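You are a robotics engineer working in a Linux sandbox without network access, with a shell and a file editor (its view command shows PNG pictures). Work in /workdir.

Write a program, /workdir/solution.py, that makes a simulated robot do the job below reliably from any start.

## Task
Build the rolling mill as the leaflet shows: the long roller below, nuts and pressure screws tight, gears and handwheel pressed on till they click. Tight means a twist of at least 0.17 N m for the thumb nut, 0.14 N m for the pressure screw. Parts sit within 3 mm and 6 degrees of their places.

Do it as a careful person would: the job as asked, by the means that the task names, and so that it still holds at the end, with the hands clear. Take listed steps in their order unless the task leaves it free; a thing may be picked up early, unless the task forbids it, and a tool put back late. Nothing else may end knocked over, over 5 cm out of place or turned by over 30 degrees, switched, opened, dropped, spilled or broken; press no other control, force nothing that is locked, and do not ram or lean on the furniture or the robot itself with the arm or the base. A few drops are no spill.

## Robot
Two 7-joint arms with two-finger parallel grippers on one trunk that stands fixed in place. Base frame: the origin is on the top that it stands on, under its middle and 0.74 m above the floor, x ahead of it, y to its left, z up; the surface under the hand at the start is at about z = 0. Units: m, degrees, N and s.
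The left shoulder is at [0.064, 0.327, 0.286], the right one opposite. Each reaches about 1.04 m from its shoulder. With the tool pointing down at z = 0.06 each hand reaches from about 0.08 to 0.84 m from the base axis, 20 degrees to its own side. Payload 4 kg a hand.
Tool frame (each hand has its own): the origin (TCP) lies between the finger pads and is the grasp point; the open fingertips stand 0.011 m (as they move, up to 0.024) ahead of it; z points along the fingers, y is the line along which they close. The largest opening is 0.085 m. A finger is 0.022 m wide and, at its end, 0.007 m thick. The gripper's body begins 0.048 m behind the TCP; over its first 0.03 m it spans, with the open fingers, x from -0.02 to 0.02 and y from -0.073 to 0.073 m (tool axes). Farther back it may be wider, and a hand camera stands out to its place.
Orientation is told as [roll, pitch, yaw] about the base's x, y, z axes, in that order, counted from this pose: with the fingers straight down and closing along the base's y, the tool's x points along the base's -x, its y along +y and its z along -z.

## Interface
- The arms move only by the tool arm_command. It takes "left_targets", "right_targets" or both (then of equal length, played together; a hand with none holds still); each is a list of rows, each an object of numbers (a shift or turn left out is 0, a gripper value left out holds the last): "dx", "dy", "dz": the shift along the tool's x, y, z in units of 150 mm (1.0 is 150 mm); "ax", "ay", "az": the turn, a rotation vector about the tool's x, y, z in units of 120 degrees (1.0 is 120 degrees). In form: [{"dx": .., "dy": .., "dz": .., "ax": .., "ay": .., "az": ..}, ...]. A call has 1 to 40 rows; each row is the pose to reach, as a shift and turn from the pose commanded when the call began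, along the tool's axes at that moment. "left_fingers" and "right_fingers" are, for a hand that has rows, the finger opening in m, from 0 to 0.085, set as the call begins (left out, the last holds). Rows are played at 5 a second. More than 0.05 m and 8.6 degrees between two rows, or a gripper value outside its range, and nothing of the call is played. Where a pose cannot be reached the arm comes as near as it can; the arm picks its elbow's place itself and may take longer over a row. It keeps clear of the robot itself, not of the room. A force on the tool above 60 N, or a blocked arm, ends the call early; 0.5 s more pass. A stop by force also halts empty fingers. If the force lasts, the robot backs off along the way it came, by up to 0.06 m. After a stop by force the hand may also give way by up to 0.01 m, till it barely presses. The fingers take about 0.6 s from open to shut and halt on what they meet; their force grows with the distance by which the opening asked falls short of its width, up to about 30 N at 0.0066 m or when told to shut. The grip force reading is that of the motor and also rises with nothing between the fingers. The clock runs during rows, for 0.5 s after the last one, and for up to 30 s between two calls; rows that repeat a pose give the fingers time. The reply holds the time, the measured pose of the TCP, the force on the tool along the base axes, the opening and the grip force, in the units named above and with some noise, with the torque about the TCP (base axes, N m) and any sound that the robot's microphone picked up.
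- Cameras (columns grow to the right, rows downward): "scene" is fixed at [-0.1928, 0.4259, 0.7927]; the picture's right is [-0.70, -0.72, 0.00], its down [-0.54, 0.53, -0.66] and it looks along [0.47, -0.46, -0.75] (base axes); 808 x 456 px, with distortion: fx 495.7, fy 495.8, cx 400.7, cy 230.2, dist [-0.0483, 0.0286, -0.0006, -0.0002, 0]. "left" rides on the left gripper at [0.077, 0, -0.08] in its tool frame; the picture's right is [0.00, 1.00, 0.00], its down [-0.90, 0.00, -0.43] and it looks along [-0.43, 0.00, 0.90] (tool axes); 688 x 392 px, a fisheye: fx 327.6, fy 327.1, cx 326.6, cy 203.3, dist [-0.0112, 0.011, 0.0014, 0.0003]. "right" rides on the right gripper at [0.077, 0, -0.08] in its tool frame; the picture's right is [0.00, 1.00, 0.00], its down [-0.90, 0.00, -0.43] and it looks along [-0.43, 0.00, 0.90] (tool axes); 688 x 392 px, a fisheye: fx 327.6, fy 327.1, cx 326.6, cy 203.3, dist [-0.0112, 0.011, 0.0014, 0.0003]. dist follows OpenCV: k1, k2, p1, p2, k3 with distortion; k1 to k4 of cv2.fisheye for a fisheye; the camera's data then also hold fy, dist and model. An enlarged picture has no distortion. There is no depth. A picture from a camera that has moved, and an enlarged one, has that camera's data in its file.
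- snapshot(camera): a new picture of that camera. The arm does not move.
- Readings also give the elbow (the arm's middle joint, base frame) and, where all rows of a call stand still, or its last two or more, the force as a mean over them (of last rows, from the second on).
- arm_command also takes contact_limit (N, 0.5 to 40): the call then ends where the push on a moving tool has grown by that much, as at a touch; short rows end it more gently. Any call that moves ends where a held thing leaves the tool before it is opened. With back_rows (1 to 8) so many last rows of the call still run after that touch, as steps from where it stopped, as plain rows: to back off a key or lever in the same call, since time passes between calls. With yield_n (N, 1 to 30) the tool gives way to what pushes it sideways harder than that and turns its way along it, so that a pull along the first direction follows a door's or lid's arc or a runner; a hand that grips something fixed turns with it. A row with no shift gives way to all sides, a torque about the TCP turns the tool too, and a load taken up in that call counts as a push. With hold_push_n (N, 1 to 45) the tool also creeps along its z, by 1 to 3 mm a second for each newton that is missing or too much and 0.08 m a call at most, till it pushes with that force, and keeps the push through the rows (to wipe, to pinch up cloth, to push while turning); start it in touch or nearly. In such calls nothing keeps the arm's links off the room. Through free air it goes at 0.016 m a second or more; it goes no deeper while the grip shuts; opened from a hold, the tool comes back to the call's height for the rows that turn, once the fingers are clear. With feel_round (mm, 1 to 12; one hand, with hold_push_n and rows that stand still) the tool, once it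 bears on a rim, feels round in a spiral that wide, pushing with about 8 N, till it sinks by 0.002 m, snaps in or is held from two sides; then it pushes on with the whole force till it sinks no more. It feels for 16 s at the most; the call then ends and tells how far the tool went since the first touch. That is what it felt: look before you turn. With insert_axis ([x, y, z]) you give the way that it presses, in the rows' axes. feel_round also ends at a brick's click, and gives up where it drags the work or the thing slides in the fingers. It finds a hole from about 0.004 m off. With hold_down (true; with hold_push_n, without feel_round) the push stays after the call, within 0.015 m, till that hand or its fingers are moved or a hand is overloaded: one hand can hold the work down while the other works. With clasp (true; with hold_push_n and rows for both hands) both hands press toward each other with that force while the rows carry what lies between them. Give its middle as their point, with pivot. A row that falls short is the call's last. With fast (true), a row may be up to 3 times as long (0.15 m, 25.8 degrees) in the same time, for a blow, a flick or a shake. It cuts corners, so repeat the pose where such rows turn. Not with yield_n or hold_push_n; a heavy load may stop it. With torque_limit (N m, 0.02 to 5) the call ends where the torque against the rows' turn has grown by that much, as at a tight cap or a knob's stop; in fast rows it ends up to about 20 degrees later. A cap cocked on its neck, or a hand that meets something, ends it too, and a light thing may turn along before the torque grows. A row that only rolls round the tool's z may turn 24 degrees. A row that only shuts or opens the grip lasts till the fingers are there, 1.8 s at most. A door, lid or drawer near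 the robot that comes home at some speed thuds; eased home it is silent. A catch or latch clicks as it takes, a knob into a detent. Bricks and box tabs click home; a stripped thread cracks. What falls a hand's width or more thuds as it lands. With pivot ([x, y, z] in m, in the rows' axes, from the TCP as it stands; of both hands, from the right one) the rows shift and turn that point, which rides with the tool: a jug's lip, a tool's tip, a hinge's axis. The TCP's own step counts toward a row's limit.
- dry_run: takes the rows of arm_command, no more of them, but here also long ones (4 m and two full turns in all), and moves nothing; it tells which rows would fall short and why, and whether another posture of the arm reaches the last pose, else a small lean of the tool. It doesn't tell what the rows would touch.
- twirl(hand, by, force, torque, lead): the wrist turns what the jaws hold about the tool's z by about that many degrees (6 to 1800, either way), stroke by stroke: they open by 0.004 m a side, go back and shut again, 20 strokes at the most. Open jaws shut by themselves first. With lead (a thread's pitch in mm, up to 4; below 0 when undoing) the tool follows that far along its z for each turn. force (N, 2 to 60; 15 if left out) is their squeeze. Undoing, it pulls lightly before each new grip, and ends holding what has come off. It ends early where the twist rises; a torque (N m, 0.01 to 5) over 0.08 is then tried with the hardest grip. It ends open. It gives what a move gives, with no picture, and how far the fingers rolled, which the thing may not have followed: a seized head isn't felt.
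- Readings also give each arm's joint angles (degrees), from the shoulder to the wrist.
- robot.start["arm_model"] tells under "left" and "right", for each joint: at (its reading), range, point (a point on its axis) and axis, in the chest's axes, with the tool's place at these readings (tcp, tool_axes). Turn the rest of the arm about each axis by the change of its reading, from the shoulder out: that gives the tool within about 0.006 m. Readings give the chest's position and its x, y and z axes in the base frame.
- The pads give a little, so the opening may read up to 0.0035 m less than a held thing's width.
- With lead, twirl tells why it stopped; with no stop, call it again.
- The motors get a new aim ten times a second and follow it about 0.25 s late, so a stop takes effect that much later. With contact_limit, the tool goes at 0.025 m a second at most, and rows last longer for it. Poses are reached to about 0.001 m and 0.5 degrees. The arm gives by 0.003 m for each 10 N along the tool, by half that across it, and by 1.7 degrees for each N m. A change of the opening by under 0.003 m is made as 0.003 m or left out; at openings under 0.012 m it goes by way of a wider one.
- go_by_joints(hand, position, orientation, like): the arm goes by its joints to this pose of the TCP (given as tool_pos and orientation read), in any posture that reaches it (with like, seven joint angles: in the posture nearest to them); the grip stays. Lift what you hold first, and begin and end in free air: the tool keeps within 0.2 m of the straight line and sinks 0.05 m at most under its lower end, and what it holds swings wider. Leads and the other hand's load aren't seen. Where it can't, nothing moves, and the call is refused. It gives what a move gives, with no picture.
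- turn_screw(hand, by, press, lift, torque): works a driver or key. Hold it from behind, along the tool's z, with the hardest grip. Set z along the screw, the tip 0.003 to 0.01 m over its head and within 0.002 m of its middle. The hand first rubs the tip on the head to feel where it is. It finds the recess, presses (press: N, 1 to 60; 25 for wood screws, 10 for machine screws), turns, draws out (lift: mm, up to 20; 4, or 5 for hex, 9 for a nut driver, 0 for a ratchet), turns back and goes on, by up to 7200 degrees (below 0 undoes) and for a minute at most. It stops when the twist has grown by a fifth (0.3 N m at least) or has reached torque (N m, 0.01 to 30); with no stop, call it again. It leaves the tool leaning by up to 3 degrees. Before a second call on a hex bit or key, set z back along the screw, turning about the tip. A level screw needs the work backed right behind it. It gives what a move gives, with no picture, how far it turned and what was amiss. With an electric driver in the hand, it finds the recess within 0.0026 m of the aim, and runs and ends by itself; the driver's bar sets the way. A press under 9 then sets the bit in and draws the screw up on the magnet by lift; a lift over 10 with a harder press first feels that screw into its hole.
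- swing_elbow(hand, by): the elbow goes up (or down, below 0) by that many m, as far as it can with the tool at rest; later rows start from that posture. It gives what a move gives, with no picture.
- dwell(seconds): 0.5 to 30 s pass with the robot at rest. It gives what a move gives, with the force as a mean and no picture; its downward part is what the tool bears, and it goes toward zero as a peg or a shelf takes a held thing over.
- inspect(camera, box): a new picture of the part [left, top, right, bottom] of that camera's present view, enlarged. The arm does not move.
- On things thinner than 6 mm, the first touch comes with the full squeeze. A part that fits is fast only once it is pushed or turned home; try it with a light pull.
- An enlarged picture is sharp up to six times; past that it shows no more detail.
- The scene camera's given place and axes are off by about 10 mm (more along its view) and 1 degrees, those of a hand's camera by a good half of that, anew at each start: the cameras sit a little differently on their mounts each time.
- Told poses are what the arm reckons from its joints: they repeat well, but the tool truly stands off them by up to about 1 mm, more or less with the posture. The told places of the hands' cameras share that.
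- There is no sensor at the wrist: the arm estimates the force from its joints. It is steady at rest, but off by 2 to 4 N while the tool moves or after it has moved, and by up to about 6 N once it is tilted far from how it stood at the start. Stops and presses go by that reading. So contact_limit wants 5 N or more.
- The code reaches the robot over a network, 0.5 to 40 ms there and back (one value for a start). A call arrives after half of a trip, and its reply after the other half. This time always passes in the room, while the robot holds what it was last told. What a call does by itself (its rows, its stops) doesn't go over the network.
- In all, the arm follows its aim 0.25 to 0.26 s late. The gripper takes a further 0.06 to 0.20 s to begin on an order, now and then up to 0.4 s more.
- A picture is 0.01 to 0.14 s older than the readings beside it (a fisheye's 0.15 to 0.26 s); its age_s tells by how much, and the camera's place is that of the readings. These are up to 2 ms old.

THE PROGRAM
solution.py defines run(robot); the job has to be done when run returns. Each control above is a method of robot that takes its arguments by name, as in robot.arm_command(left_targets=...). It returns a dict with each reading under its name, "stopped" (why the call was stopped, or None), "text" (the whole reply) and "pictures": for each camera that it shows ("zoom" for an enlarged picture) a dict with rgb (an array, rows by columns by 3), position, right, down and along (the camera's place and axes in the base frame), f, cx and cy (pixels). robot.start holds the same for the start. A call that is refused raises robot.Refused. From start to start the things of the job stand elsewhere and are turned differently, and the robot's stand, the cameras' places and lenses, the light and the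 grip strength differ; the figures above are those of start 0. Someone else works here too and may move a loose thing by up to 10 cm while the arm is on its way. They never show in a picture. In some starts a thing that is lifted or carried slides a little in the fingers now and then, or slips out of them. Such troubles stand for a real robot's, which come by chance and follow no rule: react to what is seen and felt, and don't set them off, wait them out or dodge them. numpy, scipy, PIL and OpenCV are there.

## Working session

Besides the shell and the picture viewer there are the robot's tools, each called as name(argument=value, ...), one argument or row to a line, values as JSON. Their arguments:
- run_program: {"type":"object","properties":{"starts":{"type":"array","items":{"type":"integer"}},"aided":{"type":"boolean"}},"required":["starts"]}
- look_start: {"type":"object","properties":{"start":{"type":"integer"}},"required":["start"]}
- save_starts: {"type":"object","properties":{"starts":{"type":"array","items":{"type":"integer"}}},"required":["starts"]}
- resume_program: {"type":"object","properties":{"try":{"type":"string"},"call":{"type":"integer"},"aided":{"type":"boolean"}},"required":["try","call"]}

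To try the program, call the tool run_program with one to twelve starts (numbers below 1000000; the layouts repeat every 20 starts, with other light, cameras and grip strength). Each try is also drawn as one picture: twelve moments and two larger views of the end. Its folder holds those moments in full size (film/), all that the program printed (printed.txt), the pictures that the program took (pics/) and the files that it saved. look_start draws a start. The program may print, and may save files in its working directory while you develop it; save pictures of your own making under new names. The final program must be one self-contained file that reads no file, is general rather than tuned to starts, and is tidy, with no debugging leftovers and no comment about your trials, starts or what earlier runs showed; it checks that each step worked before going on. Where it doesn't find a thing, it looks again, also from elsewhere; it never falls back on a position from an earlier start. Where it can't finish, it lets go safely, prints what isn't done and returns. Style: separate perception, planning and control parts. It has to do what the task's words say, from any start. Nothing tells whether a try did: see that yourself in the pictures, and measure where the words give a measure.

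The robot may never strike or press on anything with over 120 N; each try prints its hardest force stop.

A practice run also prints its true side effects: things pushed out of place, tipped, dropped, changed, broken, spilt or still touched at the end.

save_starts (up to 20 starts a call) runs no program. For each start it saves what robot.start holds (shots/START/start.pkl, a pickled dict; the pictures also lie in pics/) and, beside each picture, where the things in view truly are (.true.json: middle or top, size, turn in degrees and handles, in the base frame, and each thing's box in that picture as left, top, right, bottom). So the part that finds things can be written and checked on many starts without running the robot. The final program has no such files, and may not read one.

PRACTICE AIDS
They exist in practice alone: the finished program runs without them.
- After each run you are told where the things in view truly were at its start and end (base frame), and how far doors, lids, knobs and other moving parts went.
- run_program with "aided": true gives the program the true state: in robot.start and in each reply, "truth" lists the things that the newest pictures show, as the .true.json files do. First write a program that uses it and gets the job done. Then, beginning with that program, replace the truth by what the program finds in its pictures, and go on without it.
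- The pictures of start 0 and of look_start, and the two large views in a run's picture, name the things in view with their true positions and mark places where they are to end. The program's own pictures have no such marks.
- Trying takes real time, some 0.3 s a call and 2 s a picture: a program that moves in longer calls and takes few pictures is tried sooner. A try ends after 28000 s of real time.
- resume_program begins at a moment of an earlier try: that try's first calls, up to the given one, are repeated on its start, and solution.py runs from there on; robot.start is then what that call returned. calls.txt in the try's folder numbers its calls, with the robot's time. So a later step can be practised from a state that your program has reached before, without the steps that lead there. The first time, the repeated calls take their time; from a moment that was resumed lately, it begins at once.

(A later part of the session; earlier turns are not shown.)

```bash
cd /workdir; grep -il "crack" runs/03*/log.txt; for s in 30 45 26 49; do echo "== $s"; grep -E "PLAN|left the tool|found|REFUSED" runs/032_start$s/log.txt | grep -B1 -A1 -E "left the tool|REFUSED" | sed "s/{'contact_limit': [0-9.]*}//; s/<run//; s/bearing //g; s/  */ /g; s/STOP.*heard/ heard/; s/STOP.*//" | cut -c1-150; done
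```

```text
== 30
PLAN lower block 2s -> lower block c3.7 w22 lean 0/0 drop 5 from [-174. 153. 7.] grip [-0. 0. 21.54]
 #110 237s R go_by_joints<travel<put at [-132.28 130.98 116.05] F[-0. -0. -1.] o13.6 
found 1s 2 views; of {'short block': 1} [('short b', [-154.0, 141.0, 13.0], 90, 0.85)]
--
PLAN lower block 7s -> free place c9.9 w33 lean 44/45 drop 4 from [ 81. 101. 23.] grip [ 0. 0. 23.22]
REFUSED go_by_joints was refused: it found no way there; nothing moved
PLAN lower block 1s -> lower block c3.5 w22 lean 0/0 drop 5 from [83. 97. 19.] grip [-0. 0. 21.54]
 #218 472s R ease<back_out<pick_up at [83.71 97.85 71.97] F[ 0. -0. -1.] o14.0 
found 2s 3 views; of {'short block': 1} [('short b', [85.0, 96.0, 20.0], 0, 0.9)]
--
PLAN middle block 1s -> middle block c4.3 w22 lean 1/29 drop 0.5 from [118. 253. 22.] grip [ 0. 0. 29.04]
 #332 698s R go_by_joints<travel<put at [ 37.63 138.21 175.03] F[-0. 0. -0.] o13.2  heard: thud
found 2s 3 views; of {'tall block': 1} [('tall be', [40.0, 138.0, 28.0], 0, 0.85)]
--
PLAN upper block 1s -> upper block c6.2 w22 lean 0/0 drop 9.5 from [-95. 269. 19.] grip [ 0. 0. 24.04]
 #436 906s R go_by_joints<travel<put at [-73.58 242.07 121.24] F[-1. -2. 0.] o13.6 
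found 2s 3 views; of {'short block': 1} [('short b', [-76.0, 260.0, 20.0], 180, 0.86)]
--
PLAN thumb nut 16s -> free place c1.7 w24 lean 15/15 drop 1 from [-167. -57. 0.] grip [-2.59 0. 29.62]
 #553 1310s L ease<back_out<pick_up at [-161.7 -56.27 48.26] F[-1. -4. -2.] o15.2 
found 1s 2 views; of {'thumb nut': 1} [('thumb n', [-166.0, -56.0, -0.0], 2, 0.8)]
--
PLAN thumb nut 1s -> thumb nut c0.7 w24 lean 0/0 drop 0 from [ 60. -120. 12.] grip [-0. 0. 29.96]
 #602 1428s L ease<back_out<pick_up at [ 60.97 -119.73 92.01] F[-1. -2. -2.] o13.6 
found 1s 3 views; of {'thumb nut': 1} [('thumb n', [62.0, -121.0, 12.0], 0, 0.75)]
== 45
PLAN lower block 5s -> lower block c4.2 w22 lean 0/0 drop 5 from [ 46. 321. 19.] grip [-0. 0. 21.54]
 #115 234s R ease<back_out<pick_up at [ 47.29 320.56 95.22] F[ 1. -2. -2.] o14.0 
found 5s 3 views; of {'short block': 1, 'pressure screw': 1} [('short b', [47.0, 321.0, 19.0], 0, 0.87)]
--
PLAN middle block 1s -> middle block c2.7 w22 lean 0/0 drop 0.5 from [103. 304. 27.] grip [ 0. 0. 26.54]
 #250 534s R ease<back_out<pick_up at [102.91 303.87 108.14] F[-0. 0. -2.] o13.2 
found 3s 3 views; of {'tall block': 1, 'pressure screw': 1} [('tall be', [102.0, 307.0, 28.0], 180, 0.86)]
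--
PLAN pressure screw 14s -> free place c10.7 w12 lean 46/15 drop 1 from [-177. -248. 10.] grip [ 0. -21.55 32.84]
 #508 1464s R ease<back_out<pick_up at [-156.87 -266.45 86.9 ] F[-0. -2. -3.] o4.0 
found 5s 3 views; of {'pressure screw': 2} [('pressur', [-188.0, -234.0, 10.0], 75, 0.75)]
--
PLAN pressure screw 12s -> free place c15.7 w14 lean 60/45 drop 4 from [-201. -59. 28.] grip [-4.33 0. 22.83]
REFUSED go_by_joints was refused: it found no way there; nothing moved
found 5s 16 views; of {'pressure screw': 2} [('pressur', [-131.0, -16.0, 20.0], 101, 0.68), ('pressur', [-42.0, 164.0, 22.0], 76, 0.64)]
--
PLAN handwheel 8s -> handwheel c10.1 w75 lean 44/46 drop 0 from [-61. 280. 18.] grip [-8.5 0. 11.05]
REFUSED go_by_joints was refused: it found no way there; nothing moved
== 26
PLAN handwheel 8s -> handwheel c4.0 w75 lean 15/33 drop 0 from [ -80. -292. 50.] grip [0. 0. 4.55]
 #689 2179s L go_by_joints<travel<put at [ -8.91 -146.94 94.83] F[-1. 1. -2.] o65.6 
found 3s 3 views; of {'handwheel': 1} [('handwhe', [-50.0, -155.0, 25.0], 10, 0.64)]
PLAN handwheel 6s -> handwheel c9.2 w75 lean 36/52 drop 0 from [ -50. -155. 24.] grip [ 8.5 0. 11.05]
 #712 2238s R go_by_joints<travel<put at [ -32.07 -134.64 87.53] F[ 0. -2. -0.] o65.6 
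found 3s 3 views; of {'handwheel': 1} [('handwhe', [-1.0, -123.0, 20.0], 5, 0.58)]
== 49
PLAN pressure screw 1s -> pressure screw c0.1 w30 lean 0/0 drop 0 from [-108. 27. 40.] grip [-0. 0. 38.05]
 #613 1714s R ease<back_out<pick_up at [-109.05 27.15 108.76] F[-3. -0. 1.] o20.9 
found 8s 3 views; of {'pressure screw': 1} [('pressur', [-109.0, 27.0, 42.0], 3, 0.64)]
--
PLAN handwheel 10s -> handwheel c4.9 w75 lean 33/30 drop 0 from [ -80. -292. 50.] grip [0. 0. 8.55]
REFUSED go_by_joints was refused: it found no way there; nothing moved
```

```bash
cd /workdir; wc -l src/*.py; cat src/a_geometry.py src/b_models.py
```

```text
   271 src/a_geometry.py
   409 src/b_models.py
   252 src/c_perception.py
   275 src/d_recognition.py
   100 src/e_planning.py
   289 src/f_grasping.py
   192 src/g_control.py
   389 src/h_job.py
  2177 total
"""Builds the rolling mill of the leaflet with a two-armed robot.

Lengths are in millimetres and angles in degrees; only the Hand class speaks the robot's
units. A pose is a 4 x 4 matrix. The file has five parts: geometry, models, perception,
planning and control.
"""
import itertools
import re
from collections import Counter
from contextlib import contextmanager
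from dataclasses import dataclass
from functools import cached_property, lru_cache

import cv2
import numpy as np
from scipy.optimize import least_squares
from scipy.spatial.transform import Rotation

# ======================================================================================
# Geometry
# ======================================================================================

X, Y, Z = np.eye(3)


def unit(vector):
    return vector / np.maximum(np.linalg.norm(vector, axis=-1, keepdims=True), 1e-9)


def pose_of(rotation=np.eye(3), place=(0, 0, 0)):
    pose = np.eye(4)
    pose[:3, :3], pose[:3, 3] = rotation, place
    return pose


def shift(x=0.0, y=0.0, z=0.0):
    return pose_of(place=(x, y, z))


def turn(axis, degrees):
    return pose_of(cv2.Rodrigues(unit(axis) * np.radians(degrees))[0])


def twist(step):
    """The pose for a shift and a rotation vector, six numbers in all."""
    return pose_of(cv2.Rodrigues(np.radians(step[3:6]))[0], step[:3])


def rotation_vector(rotation):
    return Rotation.from_matrix(rotation).as_rotvec(degrees=True)


def inverse(pose):
    return pose_of(pose[:3, :3].T, -pose[:3, :3].T @ pose[:3, 3])


def apply(pose, points):
    return points @ pose[:3, :3].T + pose[:3, 3]


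def moved(pose, by):
    """The pose, shifted along the base axes."""
    return shift(*by) @ pose


def gap_between(a, b):
    """How far apart two poses are: (millimetres, degrees)."""
    cosine = (np.trace(a[:3, :3].T @ b[:3, :3]) - 1) / 2
    return np.linalg.norm(a[:3, 3] - b[:3, 3]), np.degrees(np.arccos(np.clip(cosine, -1, 1)))


def angle_between(a, b):
    return np.degrees(np.arccos(np.clip(unit(a) @ unit(b), -1, 1)))


def turn_onto(a, b):
    """The least turn that brings direction a onto direction b."""
    axis = np.cross(a, b)
    if np.linalg.norm(axis) < 1e-6:
        axis = np.cross(a, np.eye(3)[np.argmin(np.abs(a))])
    return turn(axis, angle_between(a, b))


def slanted(heading, slant):
    """The direction that is turned from straight down towards the heading by so much."""
    return apply(turn(Z, heading) @ turn(Y, -slant), -Z)


def blend(a, b, share):
    rotation = twist(np.r_[0, 0, 0, share * rotation_vector(a[:3, :3].T @ b[:3, :3])])
    return pose_of((a @ rotation)[:3, :3], a[:3, 3] + share * (b[:3, 3] - a[:3, 3]))


def straight_between(start, end, step):
    """Poses on the straight way to the end, at most step and 5 degrees apart."""
    distance, angle = gap_between(start, end)
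    count = int(max(distance / step, angle / 5)) + 1
    return [blend(start, end, (k + 1) / count) for k in range(count)]


def spaced(low, high, step):
    """Middles of equal pieces of a stretch, none longer than step."""
    count = max(1, int(np.ceil(abs(high - low) / step)))
    return low + (high - low) * (np.arange(count) + 0.5) / count


def line_samples(start, end, step):
    """Points on a line, with its direction and a direction across it."""
    start, end = np.asarray(start, float), np.asarray(end, float)
    length = np.linalg.norm(end - start)
    along = (end - start) / length
    points = start + spaced(0, length, step)[:, None] * along
    across = np.eye(3)[np.argmin(np.abs(along))]
    return np.stack(np.broadcast_arrays(points, along, across), axis=1)


class Box:
    def __init__(self, xs, ys, zs):
        self.low, self.high = np.sort(np.array([xs, ys, zs], float), axis=1).T

    def distance(self, points):
        x, y, z = (np.abs(points[..., k] - (self.low[k] + self.high[k]) / 2)
                   - (self.high[k] - self.low[k]) / 2 for k in range(3))
        outside = np.sqrt(np.maximum(x, 0) ** 2 + np.maximum(y, 0) ** 2 + np.maximum(z, 0) ** 2)
        return outside + np.minimum(np.maximum(np.maximum(x, y), z), 0)

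    def corners(self):
        return np.array(list(itertools.product(*zip(self.low, self.high))))

    def creases(self, step):
        pairs = itertools.combinations(self.corners(), 2)
        return np.concatenate([line_samples(a, b, step) for a, b in pairs if np.sum(a != b) == 1])

    def limbs(self, eye, step):
        return np.zeros((0, 3, 3))

    def skin(self, step):
        ticks = [np.linspace(a, b, 1 + int(np.ceil((b - a) / step))) for a, b in zip(self.low, self.high)]
        points = np.stack(np.meshgrid(*ticks), axis=-1).reshape(-1, 3)
        return points[self.distance(points) > -1e-6]


class Rod:
    """A cylinder or cone along one of the axes, from span[0] to span[1]."""

    def __init__(self, span, radius, end_radius=None, at=(0, 0), axis=2):
        self.span, self.radii = np.array(span, float), np.array([radius, end_radius or radius], float)
        self.axis, self.others = axis, [k for k in range(3) if k != axis]
        self.origin = np.zeros(3)
        self.origin[self.others] = at
        reach = np.full(3, self.radii.max())
        self.low, self.high = self.origin - reach, self.origin + reach
        self.low[axis], self.high[axis] = self.span

    def distance(self, points):
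        height = points[..., self.axis]
        a, b = (points[..., k] - self.origin[k] for k in self.others)
        share = np.clip((height - self.span[0]) / (self.span[1] - self.span[0]), 0, 1)
        side = np.sqrt(a * a + b * b) - self.radii[0] - share * (self.radii[1] - self.radii[0])
        end = np.maximum(self.span[0] - height, height - self.span[1])
        outside = np.sqrt(np.maximum(side, 0) ** 2 + np.maximum(end, 0) ** 2)
        return outside + np.minimum(np.maximum(side, end), 0)

    def _ring(self, height, radius, angles):
        axis, (u, v) = np.eye(3)[self.axis], np.eye(3)[self.others]
        outward = np.cos(angles)[:, None] * u + np.sin(angles)[:, None] * v
        points = self.origin + height * axis + radius * outward
        return np.stack([points, np.cross(axis, outward), outward], axis=1)

    def corners(self):
        angles = spaced(0, 2 * np.pi, np.pi / 8)
        return np.concatenate([self._ring(h, r, angles)[:, 0] for h, r in zip(self.span, self.radii)])

    def creases(self, step):
        return np.concatenate([self._ring(h, r, spaced(0, 2 * np.pi, step / r))
                               for h, r in zip(self.span, self.radii)])

    def limbs(self, eye, step):
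        """The two lines along which the side is seen edge-on."""
        a, b = (eye - self.origin)[self.others]
        slope = (self.radii[1] - self.radii[0]) / (self.span[1] - self.span[0])
        cosine = (self.radii[0] + slope * (eye[self.axis] - self.span[0])) / max(np.hypot(a, b), 1e-6)
        if abs(cosine) > 0.5:
            return np.zeros((0, 3, 3))
        angles = np.arctan2(b, a) + np.array([-1, 1]) * np.arccos(cosine)
        starts, ends = (self._ring(h, r, angles)[:, 0] for h, r in zip(self.span, self.radii))
        return np.concatenate([line_samples(start, end, step) for start, end in zip(starts, ends)])

    def skin(self, step):
        shares = np.linspace(0, 1, 1 + int(np.ceil(np.ptp(self.span) / step)))
        rings = [(np.interp(s, (0, 1), self.span), np.interp(s, (0, 1), self.radii)) for s in shares]
        rings += [(h, r) for h, full in zip(self.span, self.radii) for r in np.arange(full - step, 0.1, -step)]
        return np.concatenate([self._ring(h, r, spaced(0, 2 * np.pi, min(step / r, 1)))[:, 0] for h, r in rings])


class Shape:
    """Boxes and rods joined together, less some hollows; lines are further visible edges."""

    def __init__(self, solids, hollows=(), lines=(), step=1.5):
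        self.solids, self.hollows, self.lines, self.step = list(solids), list(hollows), lines, step
        self.low = np.min([solid.low for solid in self.solids], axis=0)
        self.high = np.max([solid.high for solid in self.solids], axis=0)
        self.bounds = Box(*zip(self.low, self.high))

    def distance(self, points):
        """Signed distance from the surface, below zero inside."""
        result = self.solids[0].distance(points)
        for solid in self.solids[1:]:
            result = np.minimum(result, solid.distance(points))
        for hollow in self.hollows:
            result = np.maximum(result, -hollow.distance(points))
        return result

    @cached_property
    def corners(self):
        return np.concatenate([solid.corners() for solid in self.solids])

    @cached_property
    def radius(self):
        return np.linalg.norm(self.corners, axis=1).max()

    @lru_cache(maxsize=None)
    def skin(self, step):
        """Points on the outer surface."""
        points = np.concatenate([solid.skin(step) for solid in self.solids])
        return points[np.abs(self.distance(points)) < 1e-3]

    @cached_property
    def core(self):
        """Points that lie well inside."""
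        points = np.stack(np.meshgrid(*map(spaced, self.low, self.high, (2, 2, 2))), axis=-1).reshape(-1, 3)
        return points[self.distance(points) < -2]

    @cached_property
    def creases(self):
        """Samples (point, direction, direction across) of the edges at which the surface bends."""
        samples = np.concatenate([piece.creases(self.step) for piece in self.solids + self.hollows]
                                 + [line_samples(a, b, self.step) for a, b in self.lines])
        angles = spaced(0, 2 * np.pi, np.pi / 6)[:, None, None]
        around = np.cos(angles) * samples[:, 2] + np.sin(angles) * np.cross(samples[:, 1], samples[:, 2])
        inside = np.sum(self.distance(samples[:, 0] + 0.2 * around) < 0, axis=0)
        samples = samples[inside % 6 != 0]
        return samples[np.unique(np.round(samples[:, 0], 1), axis=0, return_index=True)[1]]

    def hides(self, points, eye, depth=0.1):
        """Which of the points can't be seen from the eye because the shape is in the way."""
        rays = unit(eye - points)
        safe = np.where(np.abs(rays) < 1e-6, 1e-6, rays)
        walls = (np.array([self.low, self.high])[:, None] - points) / safe
        travel, end = np.maximum(walls.min(axis=0).max(axis=1), 0.6), walls.max(axis=0).min(axis=1)
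        end = np.minimum(end, np.linalg.norm(eye - points, axis=1))
        hidden = np.zeros(len(points), bool)
        live = np.flatnonzero(travel < end)
        ahead = np.arange(6)[:, None]
        stride = 0.7
        while len(live):
            distances = self.distance(points[live] + (travel[live] + stride * ahead)[..., None] * rays[live])
            hidden[live] = distances.min(axis=0) < -depth
            travel[live] += 5 * stride + np.maximum(distances[-1], stride)
            live = live[~hidden[live] & (travel[live] < end[live])]
            stride = 2.0
        return hidden

    def edges_seen_from(self, eye):
        """Points and directions of the edges and outlines that show from the eye."""
        limbs = np.concatenate([solid.limbs(eye, self.step) for solid in self.solids])
        samples = np.concatenate([self.creases, limbs[np.abs(self.distance(limbs[:, 0])) < 0.05]])
        slanted = np.abs(np.sum(unit(eye - samples[:, 0]) * samples[:, 1], axis=1)) < 0.97
        samples = samples[slanted]
        samples = samples[~self.hides(samples[:, 0], eye)]
        return samples[:, 0], samples[:, 1]


@dataclass(eq=False)
class Body:
    """A shape somewhere on the bench; kind tells which part of the mill it is, if any."""
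    shape: Shape
    pose: np.ndarray
    kind: "Kind" = None

    @property
    def place(self):
        return self.pose[:3, 3]

    def distance(self, points):
        return self.shape.distance(apply(inverse(self.pose), points))

    def hides(self, points, eye):
        back = inverse(self.pose)
        return self.shape.hides(apply(back, points), apply(back, eye))

    def at(self, pose):
        return Body(self.shape, pose, self.kind)


def distances(points, bodies, enough):
    """How far each point is from the nearest of the bodies, or enough if that is less."""
    least, reach = np.full(len(points), float(enough)), max(enough, 0)
    middle = (points.min(axis=0) + points.max(axis=0)) / 2
    spread = np.linalg.norm(np.ptp(points, axis=0)) / 2
    for body in bodies:
        if np.linalg.norm(body.place - middle) < spread + body.shape.radius + reach:
            local = apply(inverse(body.pose), points)
            near = np.all((local > body.shape.low - reach) & (local < body.shape.high + reach), axis=1)
            if near.any():
                least[near] = np.minimum(least[near], body.shape.distance(local[near]))
    return least


def clearance(points, bodies, enough):
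    return distances(points, bodies, enough).min()


# ======================================================================================
# Models: the shapes of the kit and of the gripper, and what the leaflet asks for
# ======================================================================================
# The bench's axes have their origin on the table under the middle of the mill's frame;
# x points towards the leaflet and the shafts point along -y.

BOTH = (-1, 1)
BOARD_TOP = 12.0
HOUSING_Y = 41.72
STUD_X = 23.05
SILL_TOP = 45.55
POST_TOP = 109.4
STUD_TOP = 131.8
SHORT_HALF, TALL_HALF = 6.93, 15.25
LOWER_AXIS = SILL_TOP + 2 * SHORT_HALF
UPPER_AXIS = LOWER_AXIS + 2 * TALL_HALF
BRIDGE_THICKNESS, BOSS_TOP = 10.14, 13.28
SCREW_MIDDLE = 133.2
JOURNAL_END, SHORT_END, LONG_END = 54.2, 66.8, 82.8
GEAR_HALF, HUB_HALF = 5.5, 7.0
ALONG_SHAFT = turn(X, 90)
UPSIDE_DOWN = STRAIGHT_DOWN = turn(Y, 180)
WIDE_OPEN = 85.0
CAMERA_PLACE = np.array([77.0, 0, -81])
CLEAR_SIGHT = np.array([-0.225, 0, 0.974])
PARKED_ANGLES = np.array([0, 0, 0, 85, 0, 30, 0])


def centred(x, y, zs):
    return Box((-x, x), (-y, y), zs)


def frame_shape():
    solids = [centred(63.15, 64.1, (BOARD_TOP, 15)), centred(53.75, 54.36, (BOARD_TOP, 26))]
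    for side in BOTH:
        ys = side * HOUSING_Y + np.array([-7.62, 7.62])
        solids.append(Box((-13.58, 13.58), ys, (26, SILL_TOP)))
        for end in BOTH:
            top = STUD_TOP - 1.5 if end * side < 0 else 116
            solids += [Box((end * 13.58, end * 32.25), ys, (26, POST_TOP)),
                       Rod((POST_TOP, top), 3, at=(end * STUD_X, side * HOUSING_Y))]
    return Shape(solids, step=2.5)


def block_shape(half, grooved_faces):
    flanges = [Box((-16.8, 16.8), (side * 8.47, side * 11.4), (-half, half)) for side in BOTH]
    grooves = [Rod((-11.41, 11.41), 7.15, at=(0, face * (half + 0.1)), axis=1) for face in grooved_faces]
    lips = [((end * 7.15, -11.4, face * half), (end * 7.15, 11.4, face * half))
            for end in BOTH for face in grooved_faces]
< truncated lines 373-407 >
...step=2)


def fingertip(opening):
    """How far ahead of the tool's origin the fingers end."""
    return np.sqrt(57.15 ** 2 - (opening / 2 - 5.5) ** 2) - 32.8


@lru_cache(maxsize=None)
def gripper_parts(opening):
    """The fingers, the knuckles and the rest of the hand, in the tool's axes."""
    half, tip = opening / 2, fingertip(opening)
    fingers, knuckles = [], [centred(12, 42, (-100, -48))]
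    for side in BOTH:
        fingers += [Box((-11, 11), (side * half, side * (half + 7)), (tip - 37.5, tip)),
                    Box((-6.5, 6.5), (side * (half + 7), side * (half + 13.5)), (tip - 45, tip - 6.5))]
        knuckles += [Box((-13.5, 13.5), (side * (half + 1), side * (half + 20)), (tip - 58, tip - 37.5)),
                     Box((-13.5, 13.5), (side * (half + 1), side * (half + 32)), (tip - 58, tip - 44)),
                     Box((-19.5, 19.5), (side * 8, side * max(65, half + 32)), (-100, tip - 58))]
    rest = [Rod((-310, -100), 40), Box((-56, -30), (-16, 16), (-121, -83)),
            Box((62, 100), (-16, 16), (-117, -82)), Box((30, 83), (-16, 16), (-133, -105)),
            Box((35, 83), (-46, 46), (-172, -133))]
    return Shape(fingers), Shape(knuckles), Shape(rest)


@lru_cache(maxsize=None)
def gripper_skins(opening):
    return [part.skin(step) for part, step in zip(gripper_parts(opening), (2.8, 5, 11))]


@dataclass(frozen=True, eq=False)
class Pinch:
    """A family of grips: the jaws close along across, on both sides of the middle."""
    across: np.ndarray
    width: float
    bites: tuple
    middle: tuple = (0, 0, 0)
    sidesteps: tuple = (0,)
    cost: float = 0.0


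@dataclass(frozen=True, eq=False)
class Kind:
    """A sort of part. It can lie with any of its rests on top. Its flips and, if it is round, all
    turns about z leave it looking the same. Bronze, brass and red paint are warm in colour."""
    name: str
    shape: Shape
    pinches: tuple
    rests: tuple
    flips: tuple = ()
    is_round: bool = False
    is_warm: bool = False

    @cached_property
    def symmetries(self):
        spins = [turn(Z, angle) for angle in range(0, 360, 15 if self.is_round else 360)]
        return np.array([flip @ spin for flip in (np.eye(4), *self.flips) for spin in spins])

    def at(self, pose):
        return Body(self.shape, pose, self)

    def spun_upright(self, pose):
        """The same pose; a round part is counted so that its x points as far up as it can."""
        return pose @ turn(Z, np.degrees(np.arctan2(pose[2, 1], pose[2, 0]))) if self.is_round else pose

    def nearest_alike(self, pose, model):
        """Of the poses that look the same as the given one, that which is nearest to the model."""
        poses = [pose @ flip for flip in (np.eye(4), *self.flips)]
        if self.is_round:
            poses = [pose_of((turn_onto(model[:3, 2], p[:3, 2]) @ model)[:3, :3], p[:3, 3]) for p in poses]
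        return min(poses, key=lambda p: gap_between(p, model)[1])


HALF_TURN = turn(Z, 180)
ROLLER_PINCHES = (Pinch(Y, 30, (12, 8)),)
GEAR_PINCHES = (Pinch(Y, 30, (6, 3.5), sidesteps=(-8.5, -6, 6, 8.5)),)
SHORT_BLOCK_PINCHES = (Pinch(Y, 22.8, (5, 2.5, 0)), Pinch(X, 33.6, (5, 0, -3), cost=3), Pinch(Z, 13.9, (8, 3), cost=3))
TALL_BLOCK_PINCHES = (Pinch(Y, 22.8, (6, -2.5, -5)), Pinch(X, 33.6, (6, 2, -2), cost=3),
                      Pinch(Z, 30.5, (6, 2, -2), cost=3))
NUT_PINCHES = (Pinch(Y, 24.4, (4, 2), (0, 0, 10), (-6, 0, 6)), Pinch(Y, 24.4, (0,), (0, 0, 10), (-6, 0, 6), cost=6),
               Pinch(Z, 15, (3,), (0, 0, 7.5), (-6, 0, 6), cost=4))
SCREW_PINCHES = (Pinch(Y, 30, (7, 4), (0, 0, 21.5)), Pinch(Z, 12.9, (-8.5,), (0, 0, 21.55), cost=6),
                 Pinch(Y, 14, (4, 2), (0, 0, -5), (-7, 0, 7), cost=6))
SHORT_BLOCK = Kind("short bearing block", block_shape(SHORT_HALF, (1,)), SHORT_BLOCK_PINCHES, (Z, X, Y, -Z),
                   (HALF_TURN,), is_warm=True)
TALL_BLOCK = Kind("tall bearing block", block_shape(TALL_HALF, BOTH), TALL_BLOCK_PINCHES, (Z, X, Y),
                  (HALF_TURN, turn(X, 180), UPSIDE_DOWN), is_warm=True)
LONG_ROLLER = Kind("long roller", roller_shape(LONG_END), ROLLER_PINCHES, (X,), is_round=True)
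SHORT_ROLLER = Kind("short roller", roller_shape(SHORT_END), ROLLER_PINCHES, (X,), is_round=True)
BRIDGE = Kind("top bridge", bridge_shape(), (Pinch(X, 29.5, (5, 3.5), (0, 0, 5)),), (Z, -Z, X), (HALF_TURN,))
NUT = Kind("thumb nut", nut_shape(), NUT_PINCHES, (Z, X, -Z), is_round=True, is_warm=True)
SCREW = Kind("pressure screw", screw_shape(), SCREW_PINCHES, (slanted(0, 105), -Z), is_round=True)
BRASS_GEAR = Kind("brass gear", gear_shape(), GEAR_PINCHES, (Z,), (UPSIDE_DOWN,), is_round=True, is_warm=True)
BLACK_GEAR = Kind("black gear", gear_shape(), GEAR_PINCHES, (Z,), (UPSIDE_DOWN,), is_round=True)
WHEEL = Kind("handwheel", wheel_shape(), (Pinch(Y, 75, (10, 6, 3.5), sidesteps=(-8.5, 0, 8.5)),), (Z,),
             (UPSIDE_DOWN,), is_round=True, is_warm=True)

FRAME = Body(frame_shape(), np.eye(4))
BOARD = Body(Shape([Box((-135, 113), (-328, 329), (0, BOARD_TOP))], step=6), np.eye(4))
TABLE = Body(Shape([Box((-360, 400), (-570, 600), (-40, 0))]), np.eye(4))
CUPS = [Body(Shape([Rod((0, 17.8), 12)], [Rod((0, 17.81), 4.4)]), shift(-107.8, y, BOARD_TOP))
        for y in (28.0, -32.6)]


def kit_fixtures():
    """What is fixed to the board besides the frame: cups, pins, cradles, bars and holders."""
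    cradle = Shape([Box((end * 15.5, end * 19.3), (side * 19.1, side * 24.7), (0, 15.7))
                    for end in BOTH for side in BOTH])
    pin = Shape([Rod((0, 8), 2.3)])
    bars = Shape([Box((-28, 28), (side * 32, side * 38), (0, 8)) for side in BOTH])
    gear_holder = Shape([centred(16.4, 9.9, (0, 7.5))], [centred(14.1, 6.3, (0, 7.51))])
    wheel_holder = Shape([centred(33, 11.5, (0, 13.3))], [centred(29, 7.6, (0, 13.31))])
    layout = [(cradle, 55, 220), (cradle, 75, -200.4), (pin, -108, 84.6), (pin, -108, -90), (bars, -2, -200.3),
              (gear_holder, -80, -176), (gear_holder, -80, -231), (wheel_holder, -80, -292)]
    return CUPS + [Body(shape, shift(x, y, BOARD_TOP)) for shape, x, y in layout]


def parts_in_holders():
    """The large parts, as they would lie in the kit's holders."""
    return [LONG_ROLLER.at(shift(55, 220, 27) @ ALONG_SHAFT), SHORT_ROLLER.at(shift(75, -200.4, 27) @ ALONG_SHAFT),
            BRIDGE.at(shift(-2, -200.3, 20)), BRASS_GEAR.at(shift(-80, -176, 27) @ ALONG_SHAFT),
            BLACK_GEAR.at(shift(-80, -231, 27) @ ALONG_SHAFT), WHEEL.at(shift(-80, -292, 49.5) @ ALONG_SHAFT)]


@dataclass(frozen=True, eq=False)
class Seat:
    """A place for a part. The part comes from the side that way points to. Counted from the
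    seat, it is free of all around it at clear, meets its guide at entry, and may be let go at
    any of the drops. Some are fastened over the last stretch, the catch: by a thread of that
    lead, which is tight at that torque, or else by a push that ends in a click."""
    name: str
    kind: Kind
    pose: np.ndarray
    clear: float
    entry: float = 0.0
    drops: tuple = (0,)
    way: tuple = (0, 0, 1)
    catch: float = 0.0
    lead: float = 0.0
    torque: float = 0.0

    @cached_property
    def options(self):
        """The poses in which the part fits, each with each drop."""
        return list(itertools.product(self.pose @ self.kind.symmetries, self.drops))

    def out(self, pose, distance):
        return moved(pose, distance * np.array(self.way))

    def rest_of_way(self, part):
        return np.clip((part.place - self.pose[:3, 3]) @ self.way, 0, self.entry)

    def misfit(self, part, rest=0.0):
        """By what distance and angle the part stands off the pose that is so far out of the seat."""
        return gap_between(self.kind.nearest_alike(part.pose, self.pose), self.out(self.pose, rest))

    def guides(self, part):
        """Whether the part has entered the guide, however far it has yet to go."""
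        return part.kind is self.kind and np.all(np.less(self.misfit(part, self.rest_of_way(part)), (3, 12)))

    def holds(self, part):
        return np.all(np.less(self.misfit(part), (2.8, 5.5)))


def leaflet_steps():
    """The seats of each step, in the leaflet's order."""
    def blocks(name, kind, centre, attitude, drops):
        bottom = centre - kind.shape.high[2]
        return [Seat(name, kind, shift(0, side * HOUSING_Y, centre) @ attitude, STUD_TOP + 10 - bottom,
                     POST_TOP - bottom, drops) for side in BOTH]

    def roller(kind, axis):
        return [Seat(kind.name, kind, shift(z=axis) @ ALONG_SHAFT, STUD_TOP + 25 - axis, 15, (0.5,))]

    def on_shaft(kind, axis, centre, shaft_end, half):
        entry = shaft_end + half - centre
        pose = shift(0, -centre, axis) @ ALONG_SHAFT
        return [Seat(kind.name, kind, pose, entry + 14, entry, way=(0, -1, 0), catch=2.5)]

    bridge_top = POST_TOP + BRIDGE_THICKNESS
    nuts = [Seat(NUT.name, NUT, shift(-side * STUD_X, side * HOUSING_Y, bridge_top),
                 STUD_TOP + 14 - bridge_top, STUD_TOP - bridge_top, catch=6.0, lead=1.0, torque=0.17)
            for side in BOTH]
    screws = [Seat(SCREW.name, SCREW, shift(0, side * HOUSING_Y, SCREW_MIDDLE), 44, 17.5,
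                   catch=7.5, lead=1.25, torque=0.14) for side in BOTH]
    return [
        blocks("lower bearing block", SHORT_BLOCK, LOWER_AXIS - SHORT_HALF, np.eye(4), (0.5, 5, 10, 15, 20)),
        roller(LONG_ROLLER, LOWER_AXIS),
        blocks("middle bearing block", TALL_BLOCK, LOWER_AXIS + TALL_HALF, np.eye(4), (0.5, 3, 6)),
        roller(SHORT_ROLLER, UPPER_AXIS),
        blocks("upper bearing block", SHORT_BLOCK, UPPER_AXIS + SHORT_HALF, UPSIDE_DOWN, (8, 9.5)),
        [Seat(BRIDGE.name, BRIDGE, shift(z=POST_TOP), STUD_TOP + 12 - POST_TOP, STUD_TOP - POST_TOP, (0.5,))],
        nuts,
        screws,
        on_shaft(BRASS_GEAR, LOWER_AXIS, JOURNAL_END + GEAR_HALF, LONG_END, GEAR_HALF)
        + on_shaft(BLACK_GEAR, UPPER_AXIS, JOURNAL_END + GEAR_HALF, SHORT_END, GEAR_HALF),
        on_shaft(WHEEL, LOWER_AXIS, JOURNAL_END + 2 * GEAR_HALF + HUB_HALF, LONG_END, HUB_HALF)]


SEATS = [seat for step in leaflet_steps() for seat in step]


def room_bodies():
    """The space that is left to the leaflet behind the board and to the wall on the right."""
    leaflet = Body(Shape([Box((0, 200), (-290, 290), (0, 370))]), shift(122, 0, 0) @ turn(Y, 26))
    wall = Body(Shape([Box((-600, 600), (-700, -580), (0, 1200))]), np.eye(4))
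    return [leaflet, wall]


ROOM = room_bodies()


def trunk_shape(side):
    """The robot as the arm on that side finds it, with the other arm parked."""
    return Shape([Rod((0, 70), 52), Box((-80, 75), (-32, 32), (70, 115)), Rod((115, 1000), 25),
                  Rod((0, 200), 47, at=(60, side * 330)), Rod((200, 340), 52, at=(60, side * 330)),
                  Rod((0, 200), 47, at=(60, -side * 330)), Rod((200, 750), 62, at=(60, -side * 330))])


class Arm:
    """The kinematics of one arm that holds its elbow up. Calibration finds its base on the
    bench, its joints' offsets, and the mount: the true camera in the told camera's axes."""

    def __init__(self, start, side):
        model = start["arm_model"][side]
        points, axes = 1000 * np.array(model["point"] + [model["tcp"]]), np.array(model["axis"], float)
        for k in reversed(range(7)):
            back = shift(*points[k]) @ turn(axes[k], -model["at"][k]) @ shift(*-points[k])
            points[k + 1:], axes[k + 1:] = apply(back, points[k + 1:]), axes[k + 1:] @ back[:3, :3].T
        points += 1000 * np.array(start["chest position"])
        self.signs = np.sign(axes[:, 1] + axes[:, 2])
        self.shoulder = np.r_[points[0, :2], points[1, 2]]
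        self.upper, self.fore, self.last = np.diff(points[[1, 3, 5, 7], 2])
        self.side = np.sign(self.shoulder[1])
        self.trunk = trunk_shape(self.side)
        self.base, self.mount, self.offsets = np.eye(4), np.eye(4), np.zeros(7)

    def angles(self, tools):
        """The joints' angles for tool poses on the bench, all counted about +z or +y."""
        tools = inverse(self.base) @ np.asarray(tools)
        x, y, z = (tools[:, :3, 3] - self.last * tools[:, :3, 2] - self.shoulder).T
        cosine = (x * x + y * y + z * z - self.upper ** 2 - self.fore ** 2) / (2 * self.upper * self.fore)
        heading, bend = np.arctan2(y, x), np.arccos(np.clip(cosine, -1, 1))
        lean = np.arctan2(np.hypot(x, y), z) - np.arctan2(self.fore * np.sin(bend), self.upper + self.fore * cosine)
        forearms = Rotation.from_euler("ZY", np.c_[heading, lean + bend]).inv().as_matrix()
        wrist = forearms @ tools[:, :3, :3] @ HALF_TURN[:3, :3]
        roll, spin = np.arctan2(wrist[:, 1, 2], wrist[:, 0, 2]), np.arctan2(wrist[:, 2, 1], -wrist[:, 2, 0])
        nod = np.arccos(np.clip(wrist[:, 2, 2], -1, 1))
        return np.degrees(np.c_[heading, lean, np.zeros_like(lean), bend, roll, nod, spin])

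    def links(self, angles):
        """The tool's pose at these angles, and points on the arm's middle line."""
        upper = self.base @ shift(*self.shoulder) @ turn(Z, angles[0]) @ turn(Y, angles[1])
        elbow = upper @ shift(z=self.upper) @ turn(Z, angles[2]) @ turn(Y, angles[3])
        wrist = elbow @ shift(z=self.fore) @ turn(Z, angles[4]) @ turn(Y, angles[5]) @ turn(Z, angles[6])
        spine = np.vstack([apply(upper, self.upper / 2 * Z), np.linspace(elbow[:3, 3], wrist[:3, 3], 5)])
        return wrist @ shift(z=self.last) @ HALF_TURN, spine

    def told_axes(self, told_tool):
        """What turns told poses into poses on the bench while the tool stands like this."""
        angles = self.angles([self.base @ told_tool])[0]
        return self.links(angles + self.offsets)[0] @ inverse(self.links(angles)[0]) @ self.base

    def strain(self, tools):
        """How awkward each pose is for the arm; infinite where it is out of reach."""
        heading, lean, _, bend, roll, nod, spin = np.abs(self.angles(tools)).T
        crossing = -self.side * apply(inverse(self.base), np.asarray(tools)[:, :3, 3])[:, 1]
        excess = np.array([(heading - 110) / 40, (lean - 100) / 15, (bend - 122) / 21, (35 - bend) / 20,
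                           (roll - 80) / 70, (28 - nod) / 18, (nod - 100) / 12, (spin - 135) / 32,
                           (crossing - 50) / 420])
        return np.where(excess.max(axis=0) < 1, 3 * np.sum(np.maximum(excess, 0) ** 2, axis=0), np.inf)

    def between(self, start, end):
        """The poses that the tool passes as the joints turn evenly from one pose to the other."""
        first, last = self.angles([start, end])
        count = int(max(gap_between(start, end)[0] / 12, np.abs(last - first).max() / 7)) + 2
        return [self.links(angles)[0] for angles in np.linspace(first, last, count)[1:]]

    def parked(self):
        """A pose high up and out of the other arm's way."""
        return self.links(PARKED_ANGLES)[0]

    def surroundings(self):
        return [Body(self.trunk, self.base), TABLE] + ROOM
```

```bash
cd /workdir; cat src/c_perception.py
```

```text
# ======================================================================================
# Perception: fitting known shapes to the edges in a picture
# ======================================================================================

EDGE_BINS = 8
SHADES = np.log(np.arange(256, dtype=np.float32) + 25)


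def camera_pose(picture):
    axes = np.transpose([picture[name] for name in ("right", "down", "along")])
    return pose_of(Rotation.from_matrix(axes).as_matrix(), 1000 * np.asarray(picture["position"]))


@lru_cache(maxsize=8)
def blurred_shades(view, sigma):
    return cv2.GaussianBlur(cv2.LUT(view.rgb, SHADES), (0, 0), sigma)


class View:
    """An enlarged picture from a hand's camera."""

    def __init__(self, picture, arm, told_tool, opening):
        self.picture, self.told_tool, self.opening = picture, told_tool, opening
        self.rgb, self.focal, self.centre = picture["rgb"], picture["f"], np.array([picture["cx"], picture["cy"]])
        told_axes = arm.told_axes(told_tool)
        self.pose, self.tool = told_axes @ camera_pose(picture) @ arm.mount, told_axes @ told_tool
        self.eye = self.pose[:3, 3]

    def anew(self, arm):
        """The same picture, placed by the arm's present calibration."""
        return View(self.picture, arm, self.told_tool, self.opening)

    def project(self, points):
        local = apply(inverse(self.pose), points)
        return local[..., :2] / np.maximum(local[..., 2:], 1) * self.focal + self.centre

    def shows(self, points, others=()):
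        """Which points lie in the picture with neither the gripper nor the others before them."""
        pixels = self.project(points)
        seen = np.all((pixels > 4) & (pixels < np.array(self.rgb.shape[1::-1]) - 5), axis=1)
        for body in [Body(part, self.tool) for part in gripper_parts(round(self.opening))[:2]] + list(others):
            seen[seen] = ~body.hides(points[seen], self.eye)
        return seen

    def middle_at(self, height):
        """The point at that height which the picture has in its middle."""
        sight = self.pose[:3, :3] @ np.r_[(np.array(self.rgb.shape[1::-1]) / 2 - self.centre) / self.focal, 1]
        return self.eye + sight * (height - self.eye[2]) / sight[2]

    def pixel_size(self, point):
        return np.linalg.norm(point - self.eye) / self.focal

    def shades(self, points, blur):
        """The logarithm of the colour at a grid of points, blurred over so many millimetres."""
        sigma = 2 ** (round(2 * np.log2(max(blur / self.pixel_size(points.mean(axis=(0, 1))), 0.7))) / 2)
        pixels = self.project(points).astype(np.float32)
        return cv2.remap(blurred_shades(self, sigma), pixels, None, cv2.INTER_LINEAR, borderMode=cv2.BORDER_REPLICATE)

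    def facing(self, point):
        """The plane through the point that stands square to the line of sight."""
        return pose_of((turn_onto(self.pose[:3, 2], point - self.eye) @ self.pose)[:3, :3], point)


class Outline:
    """The edges of a body that a view should show, as samples in the body's own axes."""

    def __init__(self, view, body, others):
        points, directions = body.shape.edges_seen_from(apply(inverse(body.pose), view.eye))
        seen = view.shows(apply(body.pose, points), others)
        self.view, self.points, self.directions = view, points[seen], directions[seen]
        self.share = seen.mean() if len(seen) else 0.0

    def placed(self, pose):
        return apply(pose, self.points), self.directions @ pose[:3, :3].T

    def match(self, pose, reach):
        """For each sample: its place, a direction across it, how far off that way the picture
        has an edge, and how clear that edge is."""
        points, directions = self.placed(pose)
        across = unit(np.cross(points - self.view.eye, directions))
        step = max(0.15, reach / 7, 1.2 * self.view.pixel_size(pose[:3, 3]))
        count = int(np.ceil(reach / step))
        offsets = step * np.arange(-count - 2, count + 3)
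        grid = points[:, None] + offsets[:, None] * across[:, None]
        profile = sum(self.view.shades(grid + along * directions[:, None], 0.8 * step)
                      for along in (-0.6, -0.3, 0, 0.3, 0.6)) / 5
        slope = np.linalg.norm(profile[:, 2:] - profile[:, :-2], axis=2)
        before, here, after = slope[:, :-2], slope[:, 1:-1], slope[:, 2:]
        peaks = np.minimum(here, 0.4) * (here >= before) * (here > after) * np.exp(-(offsets[2:-2] / reach) ** 2)
        best = np.arange(len(points)), peaks.argmax(axis=1)
        bend = np.minimum(before[best] - 2 * here[best] + after[best], -1e-6)
        found = offsets[2:-2][best[1]] + step * np.clip((before[best] - after[best]) / (2 * bend), -0.5, 0.5)
        return points, across, found, np.clip((here[best] - 0.04) / 0.12, 0, 1) * (peaks[best] > 0)


def outlines(views, body, others):
    return [outline for outline in (Outline(view, body, others) for view in views) if len(outline.points) > 5]


def leverage(points, across, frame):
    """How far each point moves across its edge for a small shift and turn of the frame."""
    moments = np.radians(np.cross(points - frame[:3, 3], across))
    return np.hstack([across @ frame[:3, :3], moments @ frame[:3, :3]])


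def robust_step(levers, found, clarity, so_far, slack, reach):
    """The step that best explains the offsets found, given how far each unknown may stray."""
    step, prior = np.zeros(len(slack)), 1 / np.asarray(slack, float) ** 2
    for width in (1.0, 0.6, 0.4, 0.3, 0.3):
        weights = 4 * clarity / (1 + ((found - levers @ step) / (width * reach)) ** 2) ** 2
        step = np.linalg.solve((levers.T * weights) @ levers + np.diag(prior),
                               (levers.T * weights) @ found - prior * so_far)
    return step


def fit_body(body, views, others, slack, reaches, axes=np.eye(3)):
    """The body, moved so that its edges fall on those in the views. The slack tells how far it
    may be off along and about the given axes; the reaches narrow the search step by step."""
    frame, total, fitted, seen = pose_of(axes, body.place), np.zeros(6), body, None
    for reach in reaches:
        if seen is None or max(gap_between(seen, fitted.pose)) > 3:
            seen, edges = fitted.pose, outlines(views, fitted, others)
        if not edges:
            break
        matches = [edge.match(fitted.pose, reach) for edge in edges]
        points, across, found, clarity = map(np.concatenate, zip(*matches))
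        total += robust_step(leverage(points, across, pose_of(axes, fitted.place)), found, clarity, total, slack, reach)
        fitted = body.at(frame @ twist(total) @ inverse(frame) @ body.pose)
    return fitted


def agreement(body, views, others):
    """The share of the body's edges in sight that the views bear out, from 0 to 1."""
    scores = []
    for edge in outlines(views, body, others):
        tolerance = max(0.4, 1.2 * edge.view.pixel_size(body.place))
        _, _, found, clarity = edge.match(body.pose, 2.5 * tolerance)
        scores.append(clarity * np.exp(-(found / tolerance) ** 2 / 2))
    return np.concatenate(scores).mean() if scores else 0.0


def plane_grid(plane, cell, half):
    ticks = cell * np.arange(-half, half + 1)
    return apply(plane, np.stack([*np.meshgrid(ticks, ticks), np.zeros((len(ticks), len(ticks)))], axis=-1))


class EdgeMap:
    """How clearly a view shows edges of each direction, on a grid in some plane."""

    def __init__(self, view, plane, cell, half):
        self.view, self.plane, self.cell, self.half = view, plane, cell, half
        shades = view.shades(plane_grid(plane, cell, half), cell / 2)
        right, down = cv2.Sobel(shades, -1, 1, 0) / 4, cv2.Sobel(shades, -1, 0, 1) / 4
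        layers = []
        for angle in np.arange(EDGE_BINS) * np.pi / EDGE_BINS:
            sine, cosine = np.float32(np.sin(angle)), np.float32(np.cos(angle))
            across = np.linalg.norm(down * cosine - right * sine, axis=2)
            along = np.linalg.norm(right * cosine + down * sine, axis=2)
            beside = [cv2.warpAffine(across, np.array([[1, 0, -side * sine], [0, 1, side * cosine]]), across.shape)
                      for side in BOTH]
            crests = np.clip((across - 1.2 * along - 0.02) / 0.1, 0, 1) * (across >= np.maximum(*beside))
            near, crowded = (cv2.GaussianBlur(crests, (0, 0), sigma) for sigma in (1, 3))
            layers.append(np.minimum(2.5 * near, 1) / (1 + 4 * np.maximum(crowded - 0.13, 0)))
        self.layers = (255 * np.array(layers)).astype(np.uint8)

    def patterns(self, points, directions):
        """Edge samples as the eye casts them on the grid: (direction's bin, row, column)."""
        back = inverse(self.plane)
        eye = apply(back, self.view.eye)
        here, there = (eye[:2] + (p[..., :2] - eye[:2]) * eye[2] / (eye[2] - p[..., 2:])
                       for p in (apply(back, points), apply(back, points + 0.1 * directions)))
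        bins = np.round(np.arctan2(*np.moveaxis(there - here, -1, 0)[::-1]) / np.pi * EDGE_BINS) % EDGE_BINS
        return np.concatenate([bins[..., None], np.round(here[..., ::-1] / self.cell)], axis=-1).astype(int)

    def scores(self, points, directions, span):
        """How well each row of samples matches, up to 255, for all shifts by up to span cells."""
        patterns = self.patterns(points, directions)
        margin = max(0, np.abs(patterns[..., 1:]).max() + span - self.half)
        layers = np.pad(self.layers, ((0, 0), (margin, margin), (margin, margin)))
        windows = np.lib.stride_tricks.sliding_window_view(layers, (2 * span + 1,) * 2, axis=(1, 2))
        bins, rows, columns = (patterns + np.array([0, 1, 1]) * (self.half + margin - span)).T
        sums = np.zeros((len(patterns), 2 * span + 1, 2 * span + 1), np.int32)
        for sample in zip(bins, rows, columns):
            sums += windows[sample]
        sums //= len(bins)
        return sums.astype(np.int16)

    def best(self, scores):
        """For each table of scores the highest, counted up to 1, and the shift at which it has that."""
        span, flat = scores.shape[1] // 2, scores.reshape(len(scores), -1)
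        rows, columns = np.divmod(flat.argmax(axis=1), 2 * span + 1)
        return flat.max(axis=1) / 255, self.cell * np.c_[columns - span, rows - span] @ self.plane[:3, :2].T


def rough_shift(view, body, others, reach, cell=1.0):
    """The shift square to the line of sight that lays the body best on the view's edges."""
    edges = Outline(view, body, others)
    if len(edges.points) < 10:
        return np.zeros(3)
    points, directions = edges.placed(body.pose)
    middle = points.mean(axis=0)
    half = int((np.linalg.norm(points - middle, axis=1).max() + reach) / cell) + 2
    edge_map = EdgeMap(view, view.facing(middle), cell, half)
    return edge_map.best(edge_map.scores(points[None], directions[None], int(reach / cell)))[1][0]


def find_bench(view):
    """The bench's pose in the view's present axes, from the outlines of board and frame, and
    how well they match."""
    middle = view.middle_at(BOARD_TOP)
    edge_map = EdgeMap(view, shift(*middle), 4.0, 170)
    samples = np.concatenate([BOARD.shape.creases, FRAME.shape.creases])
    samples = samples[np.abs(samples[:, 0, 2] - BOARD_TOP - 1.5) < 1.6]
    poses = [shift(*middle[:2]) @ turn(Z, yaw) for yaw in np.arange(-30, 31, 1.5)]
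    points = np.array([apply(pose, samples[:, 0]) for pose in poses])
    directions = np.array([samples[:, 1] @ pose[:3, :3].T for pose in poses])
    scores, shifts = edge_map.best(edge_map.scores(points, directions, 55))
    best = scores.argmax()
    return moved(poses[best], shifts[best]), scores[best]


def calibrate(arm, views):
    """Fits the arm's base, mount and offsets to views of the mill's frame from all sides;
    gives the number of views that bear the result out."""
    base, middle = arm.base, POST_TOP / 2 * Z
    slack = np.array([20, 20, 1, 0.1, 0.1, 2, 6, 6, 10, 0.8, 0.8, 0.8] + [0.15] * 5)
    cameras = [camera_pose(view.picture) for view in views]

    def adopt(values):
        arm.base, arm.mount, arm.offsets = twist(values) @ base, twist(values[6:]), np.r_[0, values[12:], 0]

    def misses(values, sightings):
        adopt(values)
        errors = [values / slack]
        for view, camera, frame_in_camera, trust in sightings:
            frame = arm.told_axes(view.told_tool) @ camera @ arm.mount @ frame_in_camera
            errors += [trust * (apply(frame, middle) - middle) @ view.pose[:3, :3] / (0.2, 0.2, 0.5),
                       trust * rotation_vector(frame[:3, :3]) / (0.4, 0.4, 0.08)]
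        return np.concatenate(errors)

    values = np.zeros(len(slack))
    for reach in (28, 6):
        sightings = []
        for view, camera in zip((view.anew(arm) for view in views), cameras):
            frame = FRAME.at(shift(*rough_shift(view, FRAME, [], reach)))
            frame = fit_body(frame, [view], [], (6, 6, 10, 0.7, 0.7, 1.5), (4, 3, 2, 1.5, 1, 0.7))
            sightings.append((view, camera, inverse(view.pose) @ frame.pose, agreement(frame, [view], []) > 0.5))
        values = least_squares(misses, values, args=(sightings,), loss="soft_l1", x_scale=slack, max_nfev=12).x
        adopt(values)
    return sum(agreement(FRAME, [view.anew(arm)], []) > 0.45 for view in views)
```

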